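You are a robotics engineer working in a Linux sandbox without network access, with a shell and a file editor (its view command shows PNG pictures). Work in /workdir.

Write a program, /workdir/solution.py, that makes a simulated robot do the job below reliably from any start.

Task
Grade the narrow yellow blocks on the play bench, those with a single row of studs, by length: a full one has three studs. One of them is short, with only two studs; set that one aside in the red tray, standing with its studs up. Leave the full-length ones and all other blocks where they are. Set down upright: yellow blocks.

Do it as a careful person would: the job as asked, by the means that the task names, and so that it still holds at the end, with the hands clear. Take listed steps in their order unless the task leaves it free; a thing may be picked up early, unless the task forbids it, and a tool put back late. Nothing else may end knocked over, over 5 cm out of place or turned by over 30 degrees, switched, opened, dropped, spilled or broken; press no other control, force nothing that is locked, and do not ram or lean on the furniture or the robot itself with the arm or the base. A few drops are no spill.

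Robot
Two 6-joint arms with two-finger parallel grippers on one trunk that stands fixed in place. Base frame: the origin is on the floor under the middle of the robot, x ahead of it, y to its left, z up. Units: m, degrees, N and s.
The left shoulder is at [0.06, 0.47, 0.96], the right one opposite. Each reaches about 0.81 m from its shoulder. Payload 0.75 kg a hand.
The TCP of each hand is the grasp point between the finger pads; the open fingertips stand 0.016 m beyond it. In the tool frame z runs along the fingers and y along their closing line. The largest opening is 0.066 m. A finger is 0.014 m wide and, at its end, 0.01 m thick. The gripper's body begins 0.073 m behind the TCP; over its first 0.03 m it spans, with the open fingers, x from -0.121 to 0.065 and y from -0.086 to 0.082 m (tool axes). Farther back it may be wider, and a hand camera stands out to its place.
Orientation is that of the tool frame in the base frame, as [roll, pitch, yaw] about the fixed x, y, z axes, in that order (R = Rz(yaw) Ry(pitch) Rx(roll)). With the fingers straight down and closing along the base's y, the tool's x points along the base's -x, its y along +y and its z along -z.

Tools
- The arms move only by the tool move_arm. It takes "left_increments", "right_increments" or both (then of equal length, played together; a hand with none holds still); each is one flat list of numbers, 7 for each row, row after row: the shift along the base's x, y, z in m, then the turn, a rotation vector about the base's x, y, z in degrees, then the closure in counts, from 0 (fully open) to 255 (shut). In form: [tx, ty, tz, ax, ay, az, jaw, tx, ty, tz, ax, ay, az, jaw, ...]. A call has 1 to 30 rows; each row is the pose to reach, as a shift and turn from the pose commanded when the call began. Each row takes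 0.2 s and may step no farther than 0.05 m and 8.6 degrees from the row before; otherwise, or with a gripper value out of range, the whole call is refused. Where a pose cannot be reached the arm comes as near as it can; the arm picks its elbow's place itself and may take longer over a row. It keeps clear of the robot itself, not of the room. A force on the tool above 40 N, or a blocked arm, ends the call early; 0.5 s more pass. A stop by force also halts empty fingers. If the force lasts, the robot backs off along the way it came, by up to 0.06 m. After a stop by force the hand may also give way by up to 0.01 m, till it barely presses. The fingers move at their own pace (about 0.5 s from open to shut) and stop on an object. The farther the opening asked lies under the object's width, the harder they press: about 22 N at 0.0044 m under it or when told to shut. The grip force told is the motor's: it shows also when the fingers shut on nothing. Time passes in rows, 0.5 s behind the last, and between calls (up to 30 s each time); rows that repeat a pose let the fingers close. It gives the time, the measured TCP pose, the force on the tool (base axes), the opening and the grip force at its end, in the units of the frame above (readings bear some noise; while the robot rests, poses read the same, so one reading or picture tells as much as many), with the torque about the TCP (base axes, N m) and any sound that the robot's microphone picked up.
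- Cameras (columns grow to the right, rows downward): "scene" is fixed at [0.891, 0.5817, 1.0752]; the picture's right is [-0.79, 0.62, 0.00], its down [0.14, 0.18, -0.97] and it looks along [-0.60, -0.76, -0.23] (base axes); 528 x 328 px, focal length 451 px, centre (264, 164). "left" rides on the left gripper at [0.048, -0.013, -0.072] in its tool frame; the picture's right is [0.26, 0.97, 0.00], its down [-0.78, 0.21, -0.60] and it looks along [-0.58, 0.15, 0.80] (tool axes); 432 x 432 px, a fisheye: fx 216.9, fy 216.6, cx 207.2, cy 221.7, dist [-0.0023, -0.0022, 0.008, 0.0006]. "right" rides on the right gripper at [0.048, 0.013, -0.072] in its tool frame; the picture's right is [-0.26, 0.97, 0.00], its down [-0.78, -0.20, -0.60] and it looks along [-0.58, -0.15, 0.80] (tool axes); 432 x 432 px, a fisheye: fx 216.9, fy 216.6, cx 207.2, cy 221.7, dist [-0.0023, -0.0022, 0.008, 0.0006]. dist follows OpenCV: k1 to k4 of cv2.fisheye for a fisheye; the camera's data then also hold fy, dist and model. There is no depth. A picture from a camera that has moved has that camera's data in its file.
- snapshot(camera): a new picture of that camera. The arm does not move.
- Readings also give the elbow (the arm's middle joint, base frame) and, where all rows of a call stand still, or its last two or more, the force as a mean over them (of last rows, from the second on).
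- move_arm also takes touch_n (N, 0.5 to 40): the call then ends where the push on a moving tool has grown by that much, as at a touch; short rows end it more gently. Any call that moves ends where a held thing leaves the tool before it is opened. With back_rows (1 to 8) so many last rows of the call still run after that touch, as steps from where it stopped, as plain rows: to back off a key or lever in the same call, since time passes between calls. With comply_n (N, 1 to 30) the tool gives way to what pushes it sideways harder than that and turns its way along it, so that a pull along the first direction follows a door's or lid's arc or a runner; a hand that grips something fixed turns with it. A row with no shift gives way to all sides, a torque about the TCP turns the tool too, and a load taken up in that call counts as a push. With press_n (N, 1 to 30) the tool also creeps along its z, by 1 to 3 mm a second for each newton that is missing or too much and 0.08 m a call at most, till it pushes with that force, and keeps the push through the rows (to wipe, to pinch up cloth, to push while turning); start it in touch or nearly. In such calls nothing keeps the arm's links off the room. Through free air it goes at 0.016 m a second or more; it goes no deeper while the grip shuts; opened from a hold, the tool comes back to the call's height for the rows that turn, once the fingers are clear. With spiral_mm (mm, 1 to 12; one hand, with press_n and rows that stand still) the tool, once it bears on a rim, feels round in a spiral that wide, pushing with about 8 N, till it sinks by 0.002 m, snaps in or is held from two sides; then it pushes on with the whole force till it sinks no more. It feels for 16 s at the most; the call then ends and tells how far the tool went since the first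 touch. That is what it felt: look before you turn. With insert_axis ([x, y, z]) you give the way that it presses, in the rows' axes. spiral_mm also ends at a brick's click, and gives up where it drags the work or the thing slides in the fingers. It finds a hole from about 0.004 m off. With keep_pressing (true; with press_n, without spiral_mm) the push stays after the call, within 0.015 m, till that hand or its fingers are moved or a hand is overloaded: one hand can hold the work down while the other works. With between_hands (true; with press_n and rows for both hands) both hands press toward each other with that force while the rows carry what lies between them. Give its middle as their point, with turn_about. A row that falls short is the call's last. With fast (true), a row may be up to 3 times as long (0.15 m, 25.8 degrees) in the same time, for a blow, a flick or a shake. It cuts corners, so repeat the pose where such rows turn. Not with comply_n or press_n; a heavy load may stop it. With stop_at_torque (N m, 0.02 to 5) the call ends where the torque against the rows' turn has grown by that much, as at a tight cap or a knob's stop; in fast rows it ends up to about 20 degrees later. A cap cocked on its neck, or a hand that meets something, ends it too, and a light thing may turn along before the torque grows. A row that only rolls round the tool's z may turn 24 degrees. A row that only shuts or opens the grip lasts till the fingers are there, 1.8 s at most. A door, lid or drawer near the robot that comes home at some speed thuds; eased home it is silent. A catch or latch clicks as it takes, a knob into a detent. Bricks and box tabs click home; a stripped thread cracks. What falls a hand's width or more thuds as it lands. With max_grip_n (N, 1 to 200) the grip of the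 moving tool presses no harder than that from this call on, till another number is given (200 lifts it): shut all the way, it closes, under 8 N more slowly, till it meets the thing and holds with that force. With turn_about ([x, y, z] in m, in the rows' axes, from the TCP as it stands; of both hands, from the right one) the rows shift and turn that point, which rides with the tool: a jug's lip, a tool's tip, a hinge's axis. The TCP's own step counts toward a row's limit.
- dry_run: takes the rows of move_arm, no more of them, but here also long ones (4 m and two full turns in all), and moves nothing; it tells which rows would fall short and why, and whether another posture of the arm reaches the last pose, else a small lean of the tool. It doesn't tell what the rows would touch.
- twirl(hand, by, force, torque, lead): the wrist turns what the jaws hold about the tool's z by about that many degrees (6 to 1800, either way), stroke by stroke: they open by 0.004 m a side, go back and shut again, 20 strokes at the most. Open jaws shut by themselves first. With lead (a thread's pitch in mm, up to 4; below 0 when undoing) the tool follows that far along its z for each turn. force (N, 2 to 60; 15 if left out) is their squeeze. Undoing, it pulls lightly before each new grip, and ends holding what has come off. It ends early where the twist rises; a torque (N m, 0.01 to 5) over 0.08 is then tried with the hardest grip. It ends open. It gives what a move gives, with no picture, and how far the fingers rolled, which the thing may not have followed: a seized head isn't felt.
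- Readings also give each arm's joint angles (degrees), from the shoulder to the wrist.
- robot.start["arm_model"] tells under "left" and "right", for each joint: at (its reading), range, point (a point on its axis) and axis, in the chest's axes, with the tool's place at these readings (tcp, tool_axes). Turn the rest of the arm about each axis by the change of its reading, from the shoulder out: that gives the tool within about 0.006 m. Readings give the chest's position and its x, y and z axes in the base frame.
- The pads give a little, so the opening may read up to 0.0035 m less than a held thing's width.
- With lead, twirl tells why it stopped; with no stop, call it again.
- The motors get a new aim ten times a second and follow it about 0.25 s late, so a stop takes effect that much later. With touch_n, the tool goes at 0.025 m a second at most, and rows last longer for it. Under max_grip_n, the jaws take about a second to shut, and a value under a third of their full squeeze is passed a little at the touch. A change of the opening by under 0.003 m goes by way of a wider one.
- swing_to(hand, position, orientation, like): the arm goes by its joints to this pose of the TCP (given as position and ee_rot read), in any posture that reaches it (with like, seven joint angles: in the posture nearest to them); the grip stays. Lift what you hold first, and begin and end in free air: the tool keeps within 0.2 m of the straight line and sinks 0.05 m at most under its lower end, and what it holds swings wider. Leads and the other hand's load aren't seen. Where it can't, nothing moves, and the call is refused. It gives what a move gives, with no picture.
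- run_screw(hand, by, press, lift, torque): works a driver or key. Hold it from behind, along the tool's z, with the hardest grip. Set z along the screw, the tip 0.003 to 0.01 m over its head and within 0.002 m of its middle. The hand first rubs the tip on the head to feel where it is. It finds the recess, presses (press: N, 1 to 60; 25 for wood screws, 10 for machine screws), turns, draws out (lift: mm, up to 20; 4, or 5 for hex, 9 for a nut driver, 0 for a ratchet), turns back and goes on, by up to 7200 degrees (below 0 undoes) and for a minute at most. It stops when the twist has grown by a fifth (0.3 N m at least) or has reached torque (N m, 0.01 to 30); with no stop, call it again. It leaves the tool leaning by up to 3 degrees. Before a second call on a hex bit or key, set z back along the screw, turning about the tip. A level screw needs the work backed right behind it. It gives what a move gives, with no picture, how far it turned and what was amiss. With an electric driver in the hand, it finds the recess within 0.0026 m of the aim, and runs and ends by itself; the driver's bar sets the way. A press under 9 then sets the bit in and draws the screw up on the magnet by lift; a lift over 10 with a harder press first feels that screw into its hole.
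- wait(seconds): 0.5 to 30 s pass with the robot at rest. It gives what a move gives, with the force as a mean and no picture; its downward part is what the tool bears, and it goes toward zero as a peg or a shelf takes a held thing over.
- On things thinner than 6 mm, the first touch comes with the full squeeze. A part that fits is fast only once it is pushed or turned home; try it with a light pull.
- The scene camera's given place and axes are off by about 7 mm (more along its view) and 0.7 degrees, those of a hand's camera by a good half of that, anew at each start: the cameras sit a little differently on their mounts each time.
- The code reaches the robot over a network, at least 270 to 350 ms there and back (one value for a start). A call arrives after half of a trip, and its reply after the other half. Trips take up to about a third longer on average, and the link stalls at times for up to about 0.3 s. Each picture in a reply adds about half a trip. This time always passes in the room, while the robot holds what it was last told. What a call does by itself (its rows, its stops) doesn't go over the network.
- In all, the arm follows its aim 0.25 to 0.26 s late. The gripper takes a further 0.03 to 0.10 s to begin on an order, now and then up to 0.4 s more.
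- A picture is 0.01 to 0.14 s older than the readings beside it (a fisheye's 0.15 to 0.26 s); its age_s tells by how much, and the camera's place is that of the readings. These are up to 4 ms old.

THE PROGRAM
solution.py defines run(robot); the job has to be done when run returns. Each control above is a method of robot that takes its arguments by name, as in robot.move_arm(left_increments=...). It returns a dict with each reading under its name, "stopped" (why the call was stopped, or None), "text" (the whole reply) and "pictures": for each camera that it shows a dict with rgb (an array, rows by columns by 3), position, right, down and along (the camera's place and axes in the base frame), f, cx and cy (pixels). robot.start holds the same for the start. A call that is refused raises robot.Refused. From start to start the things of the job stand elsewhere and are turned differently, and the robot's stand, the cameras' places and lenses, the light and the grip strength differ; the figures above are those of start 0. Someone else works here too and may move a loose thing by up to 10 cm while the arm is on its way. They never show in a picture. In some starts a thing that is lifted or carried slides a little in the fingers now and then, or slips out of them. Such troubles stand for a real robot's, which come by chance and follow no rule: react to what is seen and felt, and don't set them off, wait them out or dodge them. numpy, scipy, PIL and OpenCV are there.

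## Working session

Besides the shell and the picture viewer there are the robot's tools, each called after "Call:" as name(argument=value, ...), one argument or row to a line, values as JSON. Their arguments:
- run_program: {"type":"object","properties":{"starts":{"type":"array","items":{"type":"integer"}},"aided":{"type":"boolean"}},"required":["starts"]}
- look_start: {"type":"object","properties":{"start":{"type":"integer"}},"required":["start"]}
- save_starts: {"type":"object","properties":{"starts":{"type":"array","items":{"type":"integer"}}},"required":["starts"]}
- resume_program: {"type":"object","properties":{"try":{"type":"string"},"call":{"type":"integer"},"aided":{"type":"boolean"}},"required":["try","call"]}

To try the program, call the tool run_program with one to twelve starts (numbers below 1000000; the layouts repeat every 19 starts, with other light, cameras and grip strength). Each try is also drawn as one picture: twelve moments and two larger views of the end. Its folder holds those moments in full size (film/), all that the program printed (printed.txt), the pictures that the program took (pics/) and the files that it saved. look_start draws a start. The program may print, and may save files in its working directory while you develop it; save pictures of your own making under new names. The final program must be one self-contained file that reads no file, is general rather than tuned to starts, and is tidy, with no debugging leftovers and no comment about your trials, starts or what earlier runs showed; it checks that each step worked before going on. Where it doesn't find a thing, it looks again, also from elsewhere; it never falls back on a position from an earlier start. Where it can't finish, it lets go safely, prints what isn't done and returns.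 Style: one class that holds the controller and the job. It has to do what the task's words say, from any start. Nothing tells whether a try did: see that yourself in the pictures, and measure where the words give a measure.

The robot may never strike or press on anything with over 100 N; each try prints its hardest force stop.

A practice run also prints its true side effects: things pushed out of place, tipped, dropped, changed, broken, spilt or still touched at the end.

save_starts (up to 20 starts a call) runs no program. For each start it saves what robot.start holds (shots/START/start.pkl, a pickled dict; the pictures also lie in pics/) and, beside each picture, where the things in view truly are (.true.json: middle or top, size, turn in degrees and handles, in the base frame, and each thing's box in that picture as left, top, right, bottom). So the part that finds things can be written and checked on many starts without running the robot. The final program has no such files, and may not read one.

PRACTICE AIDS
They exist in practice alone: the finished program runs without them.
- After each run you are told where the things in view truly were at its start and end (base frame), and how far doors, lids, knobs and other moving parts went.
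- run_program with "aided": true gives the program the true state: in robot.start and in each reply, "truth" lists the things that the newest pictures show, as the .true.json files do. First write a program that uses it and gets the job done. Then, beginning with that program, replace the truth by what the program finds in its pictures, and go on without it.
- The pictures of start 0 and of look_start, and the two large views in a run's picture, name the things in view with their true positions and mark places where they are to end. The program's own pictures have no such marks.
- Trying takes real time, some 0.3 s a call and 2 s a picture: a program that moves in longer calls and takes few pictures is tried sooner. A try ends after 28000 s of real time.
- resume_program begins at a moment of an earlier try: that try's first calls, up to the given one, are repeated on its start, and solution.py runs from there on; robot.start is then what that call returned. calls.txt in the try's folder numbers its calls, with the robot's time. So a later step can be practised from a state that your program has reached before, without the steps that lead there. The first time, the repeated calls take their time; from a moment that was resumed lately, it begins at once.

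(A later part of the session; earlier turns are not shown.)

View /workdir/runs/009_start9/film.png

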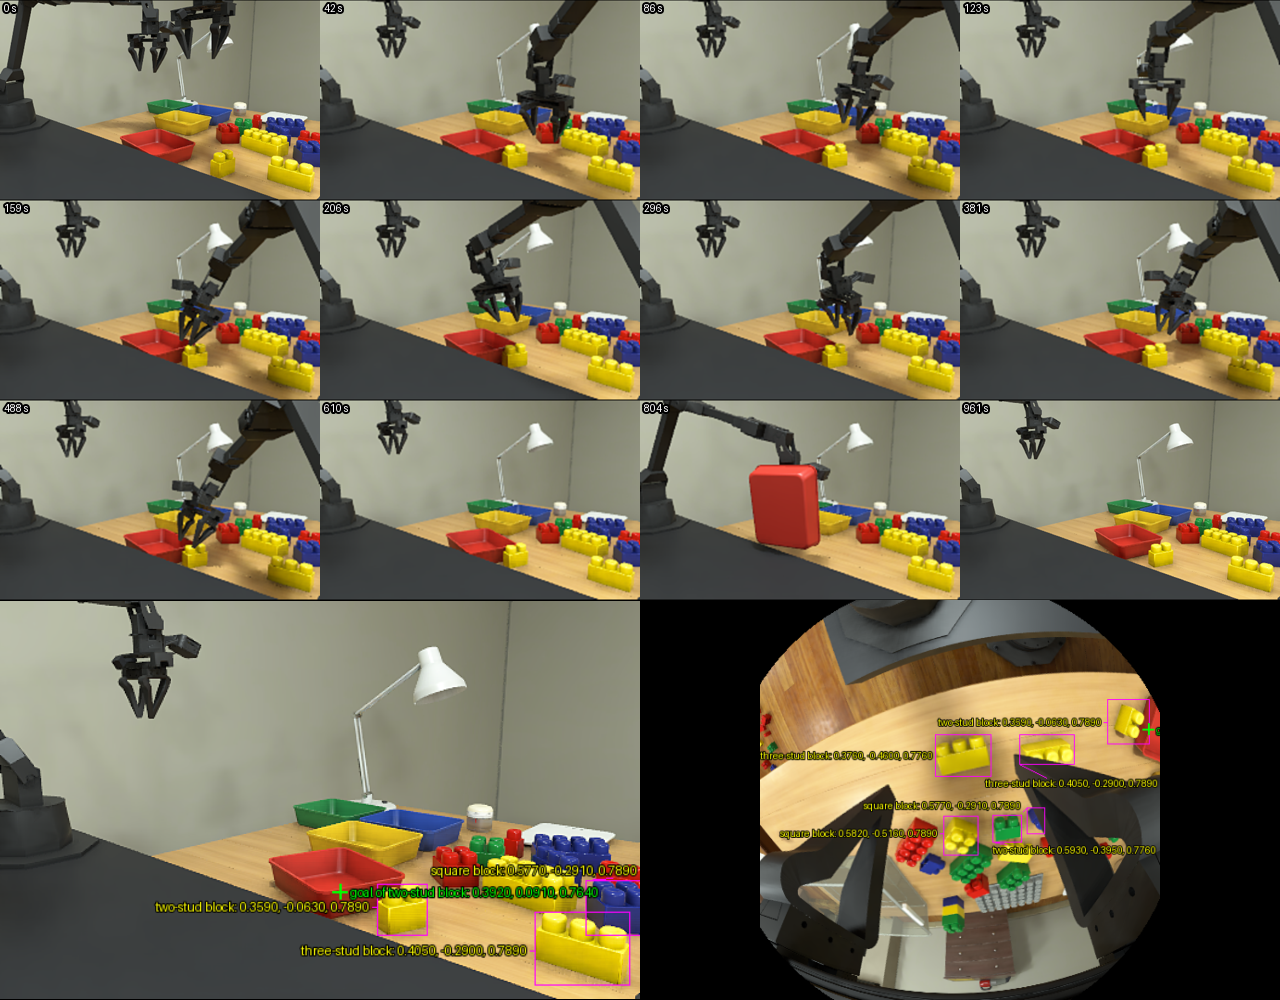

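```bash
cd /workdir; wc -l dev/main.py; sed -n 1,520p dev/main.py
```

```text
1032 dev/main.py
"""Set the short (two-stud) narrow yellow block upright in the red tray.

Things are found by fitting their outlines to the hand cameras' pictures. A small search over
grasps and resting places picks the hand, and adds stops on the bench where one arm cannot reach
both block and tray or where the block has to be stood up again. Lengths are in metres, angles in
degrees.
"""
from types import SimpleNamespace

import cv2
import numpy as np
from scipy.optimize import least_squares
from scipy.spatial.transform import Rotation

# The things. Every close look measures the bench's height anew, starting from BENCH_Z.
BENCH_Z = 0.76
PITCH = 0.033                   # stud spacing, and the width of a narrow block
BODY_HEIGHT = 0.0385
BLOCK_HEIGHT = 0.058
STUD_WIDTH = 0.028
TRAY_HALF = np.array([0.095, 0.0775])
TRAY_HEIGHT = 0.05
TRAY_FLOOR = 0.004
TRAY_WALL = 0.012               # from the rim's outer edge in to the floor
CLUTTER_HEIGHT = 0.065
WORK_AREA = np.array([[0.2, -0.85], [0.95, 0.65]])
CELL = 0.0025
EDGE_SPILL = 0.3                # pixels by which a colour mask overshoots an edge

# The robot. Joints: azimuth, shoulder, elbow, forearm roll, wrist pitch, tool roll.
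HANDS = ("right", "left")
SHOULDER = {"right": np.array([0.06, -0.47, 0.96]), "left": np.array([0.06, 0.47, 0.96])}
PARKED = {"right": np.array([0.28, -0.45, 1.06]), "left": np.array([0.28, 0.45, 1.06])}
UPPER_ARM, FOREARM, WRIST_TO_TCP = 0.3059, 0.3, 0.1997
STRETCH = 0.578                 # the wrist stays this near the shoulder
JOINT_RANGE = np.array([[-120, -60, 0, -110, 25, -160], [120, 77, 150, 110, 115, 160]])
JOINT_PLAY = np.array([0.08, 0.85, 0.4, 0.12, 0.15, 0.1])   # how far a joint trails its command
PLATFORM_X, PLATFORM_Z = 0.19, 0.845
OPENING = 0.066

# The moves.
TRAVEL_GAP = 0.03               # kept over everything while the hand travels
VIEW_HEIGHT = 0.15
BRISK, GENTLE = 0.03, 0.01      # length of a row
SURVEY = [(x, y) for x in (0.42, 0.6) for y in (-0.15, 0.1, -0.4, 0.35)]
NEARBY = [(0.07, 0), (0.04, 0.07), (0.04, -0.07), (-0.04, 0.05), (-0.04, -0.05), (0.11, 0.05), (0.11, -0.05)]
REGRASP_COST, WORST_COST = 3.0, 200.0
MOST_ROUNDS, MOST_LOOKS = 14, 110

UP = np.array([0.0, 0.0, 1.0])
FINGERS_DOWN = np.diag([-1.0, 1.0, -1.0])


# ---------------------------------------------------------------- geometry

def turn(axis, degrees):
    """Rotation matrix (or a stack of them) about one of the axes 'x', 'y', 'z'."""
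    angle = np.radians(degrees)
    i, j, k = np.roll([0, 1, 2], -"xyz".index(axis))
    matrix = np.zeros(np.shape(angle) + (3, 3))
    matrix[..., i, i] = 1.0
    matrix[..., j, j] = matrix[..., k, k] = np.cos(angle)
    matrix[..., k, j] = np.sin(angle)
    matrix[..., j, k] = -np.sin(angle)
    return matrix


def spin(vector):
    return Rotation.from_rotvec(vector, degrees=True).as_matrix()


def rotvec(matrix):
    return Rotation.from_matrix(matrix).as_rotvec(degrees=True)


def length(vectors):
    return np.sqrt(np.square(vectors).sum(-1))


def unit(vectors):
    return vectors / (length(vectors)[..., None] + 1e-12)


def acos(cosine):
    return np.degrees(np.arccos(np.clip(cosine, -1, 1)))


def atan(y, x):
    return np.degrees(np.arctan2(y, x))


def corner(a, b, opposite):
    """Angle between the sides a and b of a triangle."""
    return acos((a * a + b * b - opposite * opposite) / (2 * a * b))


def angle_between(rot, other):
    return acos(((rot * other).sum((-1, -2)) - 1) / 2)


def placed(points, pos, rot):
    """Points of a body in the base frame, for one pose of it or a stack of poses."""
    return points @ np.swapaxes(rot, -1, -2) + pos[..., None, :]


def grid(xs, ys):
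    return np.stack(np.meshgrid(xs, ys, indexing="ij"), axis=-1)


def records(rows, *names):
    """A table of rows as one array for each named column."""
    return SimpleNamespace(**{name: np.array(column) for name, column in zip(names, zip(*rows))})


def select(table, index):
    return SimpleNamespace(**{name: np.asarray(column)[index] for name, column in vars(table).items()})


# ---------------------------------------------------------------- shapes

def rounded_rectangle(half_x, half_y, radius, z, per_corner=5):
    quarter = np.repeat(np.arange(4), per_corner) * np.pi / 2
    angle = quarter + np.tile(np.linspace(0, np.pi / 2, per_corner), 4)
    return np.column_stack([
        np.sign(np.cos(quarter + np.pi / 4)) * (half_x - radius) + radius * np.cos(angle),
        np.sign(np.sin(quarter + np.pi / 4)) * (half_y - radius) + radius * np.sin(angle),
        np.full(len(angle), z)])


def block_shape(along, across):
    """Convex parts of a block; origin in the middle of its base, x along it, z to the studs."""
    body = np.vstack([rounded_rectangle(along * PITCH / 2, across * PITCH / 2, 0.002, z, 2)
                      for z in (0.0, BODY_HEIGHT)])
    stud = np.vstack([rounded_rectangle(r, r, r - 0.002, z, 4) for r, z in
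                      ((STUD_WIDTH / 2, BODY_HEIGHT), (STUD_WIDTH / 2, BLOCK_HEIGHT - 0.0025),
                       (0.012, BLOCK_HEIGHT))])
    return [body] + [stud + [(i - (along - 1) / 2) * PITCH, (j - (across - 1) / 2) * PITCH, 0.0]
                     for i in range(along) for j in range(across)]


SHAPES = {
    "short": block_shape(2, 1),
    "full": block_shape(3, 1),
    "square": block_shape(2, 2),
    "tray": [np.vstack([rounded_rectangle(*TRAY_HALF, 0.019, TRAY_HEIGHT - z) for z in (0, 0.005)]),
             np.vstack([rounded_rectangle(*TRAY_HALF - 0.004, 0.015, TRAY_HEIGHT),
                        rounded_rectangle(*TRAY_HALF - TRAY_WALL, 0.012, 0.0)])],
}
CORNERS = {kind: np.vstack(parts) for kind, parts in SHAPES.items()}
BLOCK_BOX = np.array([(x, y, z) for x in (-PITCH, 0, PITCH) for y in (-PITCH / 2, PITCH / 2)
                      for z in (0, BLOCK_HEIGHT)])
RESTS = {"upright": np.eye(3), "on its side": turn("x", 90),
         "on end": turn("y", 90), "upside down": turn("x", 180)}
YELLOW_KINDS = [("short", rest) for rest in RESTS] + [
    ("full", "upright"), ("full", "on its side"), ("square", "upright")]


def resting_pose(kind, rest, place, yaw):
    """Pose of a thing that rests with the middle of its footprint at place."""
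    corners = CORNERS[kind] @ RESTS[rest].T
    anchor = (corners.min(0) + corners.max(0)) / 2
    anchor[2] = corners[:, 2].min()
    heading = turn("z", yaw)
    return place - heading @ anchor, heading @ RESTS[rest]


def resting(kind, rest, place, yaw):
    pos, rot = resting_pose(kind, rest, place, yaw)
    return SimpleNamespace(kind=kind, rest=rest, place=place, yaw=yaw, pos=pos, rot=rot)


def beyond_rim(tray, points):
    """How far points lie outside the tray's rim, seen from above; below 0 within it."""
    over = np.abs((points - tray.pos) @ tray.rot[:, :2]) - TRAY_HALF + 0.019
    return length(np.maximum(over, 0)) + np.minimum(over.max(-1), 0) - 0.019


def hand_shape(opening):
    """Points on the outside of the gripper in the tool frame; the first eight are its fingertips."""
    finger = [(0.016, 0.007, 0.007, 0.01), (0.0, 0.012, 0.016, 0.013), (-0.012, 0.015, 0.023, 0.016),
              (-0.024, 0.018, 0.03, 0.02), (-0.048, 0.025, 0.042, 0.027)]
    return np.array(
        [(x, side * (opening / 2 + thick), z) for z, near, far, thick in finger
         for x in (near, -far) for side in (-1, 1)]
        + [(x, y, -0.073) for x in (-0.04, 0.04) for y in np.linspace(-0.086, 0.086, 5)]
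        + [(x, y, z) for x, z in ((0.065, -0.066), (0.07, -0.1), (-0.08, -0.075), (-0.121, -0.078))
           for y in (-0.025, 0.025)]
        + [(x, y, -WRIST_TO_TCP) for x in (-0.04, 0.04) for y in (-0.04, 0.04)])


def grasp_table():
    """Tool poses in the block's frame, with the width gripped and a cost for the weaker holds."""
    def across(tilts):
        return (turn("z", [0, 180])[:, None] @ turn("y", 180 + tilts)).reshape(-1, 3, 3)
    all_round, from_above = across(np.arange(0, 360, 7.5)), across(np.arange(-45, 46, 7.5))
    table = [((0, 0, 0.027), rot, PITCH, 0.0) for rot in all_round]
    table += [(BLOCK_HEIGHT / 2 * UP - np.copysign([PITCH / 2, 0.006, 0], rot[:, 2]), rot, BLOCK_HEIGHT, 2.0)
              for rot in turn("x", 90) @ all_round]
    # Where there is little room beside the block: near an end, higher up, or by one stud.
    for x, z, width, cost in ((0.018, 0.029, PITCH, 3), (0, 0.037, PITCH, 3), (0.018, 0.037, PITCH, 6),
                              (0.025, 0.029, PITCH, 8), (0, 0.044, PITCH, 8), (PITCH / 2, 0.058, STUD_WIDTH, 20)):
        table += [((end, 0, z), rot, width, cost) for rot in from_above for end in {x, -x}]
    return records(table, "pos", "rot", "width", "cost")


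GRASPS = grasp_table()


# ---------------------------------------------------------------- arm

def arm_joints(hand, pos, rot):
    wrist = pos - WRIST_TO_TCP * rot[..., 2] - SHOULDER[hand]
    azimuth, slope = atan(wrist[..., 1], wrist[..., 0]), acos(unit(wrist)[..., 2])
    upper = slope - corner(UPPER_ARM, length(wrist), FOREARM)
    fore = slope + corner(FOREARM, length(wrist), UPPER_ARM)
    m = np.swapaxes(turn("z", azimuth) @ turn("y", fore), -1, -2) @ rot
    return np.stack([azimuth, upper, fore - upper, atan(m[..., 1, 2], m[..., 0, 2]),
                     acos(m[..., 2, 2]), atan(m[..., 2, 1], -m[..., 2, 0])], axis=-1)


def tool_pose(hand, joints):
    azimuth, shoulder, elbow, twist, pitch, roll = np.moveaxis(joints, -1, 0)
    upper = turn("z", azimuth) @ turn("y", shoulder)
    fore = upper @ turn("y", elbow)
    rot = fore @ turn("z", twist) @ turn("y", pitch) @ turn("z", roll)
    return SHOULDER[hand] + (UPPER_ARM * upper + FOREARM * fore + WRIST_TO_TCP * rot)[..., 2], rot


def within_reach(hand, pos, rot):
    """The tool's orientation, slanted outward as far as it takes to reach pos, and that slant."""
    outward = pos - SHOULDER[hand]
    slant = np.maximum(acos((unit(outward) * rot[..., 2]).sum(-1))
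                       - corner(length(outward), WRIST_TO_TCP, STRETCH), 0)
    return spin(unit(np.cross(rot[..., 2], outward)) * slant[..., None]) @ rot, slant


# ---------------------------------------------------------------- pictures

def grow(mask, radius):
    disc = cv2.getStructuringElement(cv2.MORPH_ELLIPSE, (2 * radius + 1, 2 * radius + 1))
    return cv2.dilate(mask.astype(np.uint8), disc) > 0


def mend(mask, radius):
    """A mask with its narrow gaps closed."""
    return ~grow(~grow(mask, radius), radius)


def trim(mask, radius):
    """A mask without its thin parts."""
    return ~mend(~mask, radius)


def lens_radius(picture, radians):
    """Distance from the picture's centre, in focal lengths, of a ray at this angle."""
    if picture.get("model") != "fisheye":
        return np.tan(np.minimum(radians, 1.5))
    return radians * (1 + sum(k * radians ** (2 * i + 2) for i, k in enumerate(picture["dist"])))


def colour_masks(rgb):
    """Masks of the colours that matter; yellow is judged against the bench's wood."""
    r, g, b = np.moveaxis(cv2.GaussianBlur(rgb.astype(np.float32), (0, 0), 0.6), 2, 0)
    warm, rich = (r - g) / (r + 8), (g - b) / (g + 8)
    overexposed = np.interp(r, [235, 252], [0, 0.15])
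    yellow = rich - np.maximum(np.abs(warm), overexposed) - 2 * np.maximum(g - r - 5, 0) / (g + 8)
    wood = (r - b > 40) & (warm > 0.05) & (warm < 0.3) & (yellow > 0) & (yellow < 0.4)
    wood_warm, wood_rich, wood_yellow = (np.median(np.append(level[wood], usual))
                                         for level, usual in ((warm, 0.2), (rich, 0.4), (yellow, 0.2)))
    cool = np.maximum(g, b) - r > 0.25 * np.maximum(g, b) + 12
    # Fingers, and blue or green things, may hide an outline: they count neither for nor against it.
    hidden = (r - b < 0.3 * np.percentile(r - b, 80)) & (r < 200) | cool
    hidden[[0, -1]] = hidden[:, [0, -1]] = True
    yellow = mend(trim((yellow > wood_yellow + 0.16) & ~hidden, 1), 1)
    red = mend((warm - np.maximum(rich, 0) > 0.1) & ~hidden, 2)
    yellow |= grow(yellow, 1) & grow(red, 2) & ~red
    # Yellow in the tray's red light is orange, and cannot be told from the room's floor.
    orange = trim((warm > wood_warm + 0.14) & (rich > wood_rich + 0.14) & ~yellow & ~red, 2)
    return {"yellow": yellow, "red": red, "orange": orange, "cool": cool, "hidden": hidden}


def make_view(picture, pivot, lean):
    """Rays and colour masks of a picture whose camera is truly turned by lean about pivot."""
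    rows, columns = picture["rgb"].shape[:2]
    focal = np.array([picture["f"], picture.get("fy", picture["f"])])
    centre = np.array([picture["cx"], picture["cy"]]) - 0.5
    plane = (np.dstack(np.meshgrid(np.arange(columns), np.arange(rows))) - centre) / focal
    angles = np.linspace(0, 1.5, 1500)
    angle = np.interp(length(plane), lens_radius(picture, angles), angles)
    rays = np.dstack([unit(plane) * np.sin(angle)[..., None], np.cos(angle)])
    axes = spin(lean) @ spin(rotvec(np.column_stack([picture[k] for k in ("right", "down", "along")])))
    return SimpleNamespace(
        picture=picture, focal=focal, centre=centre, rays=rays @ axes.T, axes=axes, pivot=pivot,
        position=pivot + spin(lean) @ (picture["position"] - pivot), mask=colour_masks(picture["rgb"]))


def sample(view, mask, points):
    """Whether these points appear on a mask of the picture."""
    local = unit((points - view.position) @ view.axes)
    radius = lens_radius(view.picture, np.arccos(np.clip(local[..., 2], 0, 1)))
    pixels = np.rint(unit(local[..., :2]) * radius[..., None] * view.focal + view.centre).astype(int)
    inside = (local[..., 2] > 0.1) & np.all((pixels >= 0) & (pixels < mask.shape[::-1]), axis=-1)
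    pixels[~inside] = 0
    return inside & mask[pixels[..., 1], pixels[..., 0]]


def outline_distance(kind, offset, rot, rays):
    """Signed angle (radians) from each ray to the outline of a thing at offset from the camera."""
    middle = unit(offset + rot @ CORNERS[kind].mean(0))
    across = unit(np.array([middle[2], 0.0, -middle[0]]))
    basis = np.column_stack([across, np.cross(middle, across), middle])
    distance = np.full(len(rays), np.inf)
    for part in SHAPES[kind]:
        corners = (part @ rot.T + offset) @ basis
        plane = corners[:, :2] / np.maximum(corners[:, 2:], 0.003)
        hull = cv2.convexHull(plane.astype(np.float32), returnPoints=False).ravel()
        (x0, y0), (x1, y1) = plane[hull - 0].T, plane[np.roll(hull, -1)].T
        normals = unit(np.column_stack([y1 - y0, x0 - x1, x1 * y0 - x0 * y1]))
        distance = np.minimum(distance, (normals @ basis.T @ rays.T).max(axis=0))
    return distance


def silhouette(view, kind, pos, rot):
    corners = unit(placed(CORNERS[kind], pos, rot) - view.position)
    middle = unit(corners.mean(0))
    inside = view.rays @ middle >= (corners @ middle).min()
    inside[inside] = outline_distance(kind, pos - view.position, rot, view.rays[inside]) < 0
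    return inside


def blobs(mask, least):
    """The filled patches of a mask that have at least so many pixels, largest first."""
    contours, _ = cv2.findContours(mask.astype(np.uint8), cv2.RETR_EXTERNAL, cv2.CHAIN_APPROX_NONE)
    return [cv2.drawContours(np.zeros(mask.shape, np.uint8), [c], -1, 1, -1) > 0
            for c in sorted(contours, key=cv2.contourArea, reverse=True) if cv2.contourArea(c) >= least]


def edge_patch(view, colour, blob):
    """Rays just inside and just outside a blob's visible edge, with their distances from it in pixels."""
    blocked = view.mask["hidden"] | view.mask[colour] | view.mask["yellow"]
    unknown = blocked | view.mask["orange"] if colour == "yellow" else blocked
    known = ~grow(unknown & ~blob, 1)
    inside, outside = (cv2.distanceTransform(mask.astype(np.uint8), cv2.DIST_L2, 5) for mask in (blob, ~blob))
    depth = np.where(blob, 0.35 - inside, outside - 0.35) + EDGE_SPILL
    chosen = np.flatnonzero((np.abs(np.abs(depth) - 1.6) < 0.5) & ~grow(~known, 4))
    if len(chosen) < 30:
        return None
    chosen = np.random.default_rng(0).permutation(chosen)[:500]
    return SimpleNamespace(rays=view.rays.reshape(-1, 3)[chosen], depth=depth.ravel()[chosen],
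                           size=np.sqrt(blob.sum()), blob=blob, known=known, open=~blocked)


def edge_errors(view, patch, kind, pos, rot, reach):
    """Residuals whose norm is about the outline's mean error in pixels; none counts beyond reach."""
    errors = outline_distance(kind, pos - view.position, rot, patch.rays) * view.focal[0] - patch.depth
    return errors / np.sqrt((1 + (errors / reach) ** 2) * len(errors))


def fit_outline(view, patch, kind, rest, place, yaw, spread, reaches):
    """Place and yaw of a resting thing, with the further lean of the camera that they imply.

    spread says how far x, y, z, yaw and the two parts of the lean may be off. Of the fitted outline,
    'filled' is the share of its inside that has the colour, 'backed' the share that shows as an edge.
    """
    def shown(x):
        pos, rot = resting_pose(kind, rest, place + x[:3], yaw + x[3])
        back = turn("x", -x[4]) @ turn("y", -x[5])
        return view.pivot + back @ (pos - view.pivot), back @ rot

    def residuals(scaled, reach):
        return np.append(8 * edge_errors(view, patch, kind, *shown(scaled * spread), reach), scaled)

    scaled = np.zeros(6)
    for reach in reaches:
        result = least_squares(residuals, scaled, args=(reach,), ftol=1e-3, max_nfev=20)
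        scaled = result.x
    x = scaled * spread
    drawn = silhouette(view, kind, *shown(x))
    both = (drawn & patch.blob & patch.known).sum()
    return SimpleNamespace(
        **vars(resting(kind, rest, place + x[:3], yaw + x[3])), shown=shown(x),
        lean=np.append(x[4:], 0), cost=2 * result.cost, size=np.sqrt(drawn.sum()), blob=patch.blob,
        overlap=both / max(((drawn | patch.blob) & patch.known).sum(), 1),
        filled=both / max((drawn & patch.known).sum(), 1), backed=border_share(grow(drawn, 3), patch.open))


def border_share(region, mask):
    """The share of a region's border that lies on a mask."""
    contours, _ = cv2.findContours(region.astype(np.uint8), cv2.RETR_EXTERNAL, cv2.CHAIN_APPROX_NONE)
    if not contours:
        return 0.0
    columns, rows = np.vstack(contours)[:, 0].T
    return mask[rows, columns].mean()


def locate(view, blob):
    """Rough place of a blob on the bench, and its area in square metres; None if it is far off."""
    ray = unit(view.rays[blob].mean(0))
    distance = (BENCH_Z + 0.028 - view.position[2]) / min(ray[2], -0.01)
    xy = (view.position + distance * ray)[:2]
    if np.any(xy < WORK_AREA[0]) or np.any(xy > WORK_AREA[1]):
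        return None, 0.0
    return np.append(xy, BENCH_Z), blob.sum() * (distance / view.focal[0]) ** 2


def identify(view, patch, kinds, place, lean_spread):
    """The fit of that (kind, rest) among kinds which explains a patch near place best."""
    guesses = []
    for kind, rest in kinds:
        yaws = np.arange(0, 180 if rest in ("upright", "upside down") else 360, 15)
        errors = np.array([length(edge_errors(view, patch, kind, *resting_pose(kind, rest, place, yaw),
                                              patch.size / 3)) for yaw in yaws])
        dips = np.flatnonzero((errors <= np.roll(errors, 1)) & (errors <= np.roll(errors, -1)))
        guesses += [(errors[i], kind, rest, yaws[i]) for i in dips]
    settings = (0.06, 0.06, 0.01, 60, lean_spread, lean_spread), (patch.size / 3, 3)
    best = cheapest(fit_outline(view, patch, kind, rest, place, yaw, *settings)
                    for _, kind, rest, yaw in sorted(guesses)[:8])
    place = np.append(best.place[:2], BENCH_Z)
    return cheapest([best] + [fit_outline(view, patch, best.kind, best.rest, place, best.yaw + angle, *settings)
                              for angle in (0, 90)])


def cheapest(fits):
    return min(fits, key=lambda fit: fit.cost)


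def refit(view, colour, last, turns=(0,)):
    """Fit a thing near its last pose, though it is partly hidden or runs into others of its colour."""
    pieces = blobs(view.mask[colour] & grow(silhouette(view, last.kind, last.pos, last.rot), 30), 50)
    patch = pieces and edge_patch(view, colour, np.any(pieces, axis=0))
    if not patch:
        return None

    def misfit(guess):
        pose = resting_pose(last.kind, last.rest, *guess)
        errors = edge_errors(view, patch, last.kind, *pose, 5)
        return length(errors) * (1 + length(guess[0] - last.place))
    shifts = grid(*[np.linspace(-0.02, 0.02, 7)] * 2).reshape(-1, 2) @ np.eye(2, 3)
    guess = min(((last.place + shift, last.yaw + angle) for shift in shifts for angle in turns), key=misfit)
    return fit_outline(view, patch, last.kind, last.rest, *guess, (0.01, 0.01, 0.004, 6, 1.5, 1.5), (5, 2.5))


def no_third_stud(view, bare, fit):
    """Whether bare ground shows at both ends of a block, where a full one would go on."""
    pos, rot = fit.shown
    own = grow(silhouette(view, "short", pos, rot), 2)
    ends = [end for end in (rot[:, 0], -rot[:, 0]) if end[2] > -0.5]
    return all((silhouette(view, "full", pos + PITCH / 2 * end, rot) & bare & ~own).sum() > 0.05 * own.sum()
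               for end in ends)


# ---------------------------------------------------------------- the job

class GiveUp(Exception):
    """The job has used up its looks."""


class BlockGrader:
    """Drives the arms, keeps what they have seen, and does the job."""

    def __init__(self, robot):
        self.robot = robot
        self.readings = robot.start
        self.jaw = dict.fromkeys(HANDS, 0)
        self.lead = {hand: np.zeros(6) for hand in HANDS}   # joint commands less joint angles
        self.lean = {hand: np.zeros(3) for hand in HANDS}   # true turn of the tool from the read one
        self.hand = HANDS[0]                                # the hand at work; the other is parked
        self.grasp = None                                   # the tool in the held block's frame
        self.taken_from = None                              # the tool's pose when it gripped
        self.block = self.tray = None
        self.bench_z = BENCH_Z
        self.on_bench = []                                  # points at which something has stood
        self.hints = {"block": [], "tray": []}              # (doubt, place) worth a closer look
        self.untouched = False                              # the block since it was last made out
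        self.looks = 0
        self.trouble = "the job took too many tries"        # why the last step failed
        self.cells = grid(*(np.arange(low, high, CELL) for low, high in WORK_AREA.T))
        self.free = np.zeros(self.cells.shape[:2], bool)
        self.clutter = np.zeros(self.cells.shape[:2], bool)

    # ------------------------------------------------------------ moving

    def pose(self, hand):
        """Where the TCP is and how the tool is truly turned."""
        rot = Rotation.from_euler("xyz", self.readings[hand + "_ee_rot"], degrees=True).as_matrix()
        return np.array(self.readings[hand + "_position"]), spin(self.lean[hand]) @ rot

    def held_pose(self):
        tcp, tool = self.pose(self.hand)
        rot = tool @ self.grasp.rot.T
        return tcp - rot @ self.grasp.pos, rot

    def joints(self, hand, pos, rot):
        return arm_joints(hand, pos, spin(-self.lean[hand]) @ rot)

    def reachable(self, hand, pos, rot):
        rot, slant = within_reach(hand, pos, spin(-self.lean[hand]) @ rot)
        return spin(self.lean[hand]) @ rot, slant

    def send(self, hand, rows):
        """Play rows of shifts and turns; False if the robot ended them early."""
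        rows = np.column_stack([rows, np.full(len(rows), self.jaw[hand])])
        self.readings = self.robot.move_arm(**{hand + "_increments": rows.ravel().tolist()})
        if self.readings["stopped"]:
            self.lead[hand] = np.zeros(6)
        if self.grasp:
            self.check_hold()
        return not self.readings["stopped"]

    def follow(self, hand, pos, rot, step):
        """Run along closely spaced poses, commanding each joint ahead by its play."""
        joints = self.joints(hand, pos, rot)
        leads = [self.lead[hand]]
        for change in np.diff(joints, axis=0):
            leads.append(np.clip(leads[-1] + 4 * change, -JOINT_PLAY, JOINT_PLAY))
        pos, rot = tool_pose(hand, joints + leads)
        effort = np.maximum(length(np.diff(pos, axis=0)) / step, angle_between(rot[1:], rot[:-1]) / 6)
        effort = np.append(0, np.cumsum(effort))
        marks = np.searchsorted(effort, np.linspace(0, effort[-1], int(effort[-1]) + 2))
        marks = np.append(marks, marks[-1])
```

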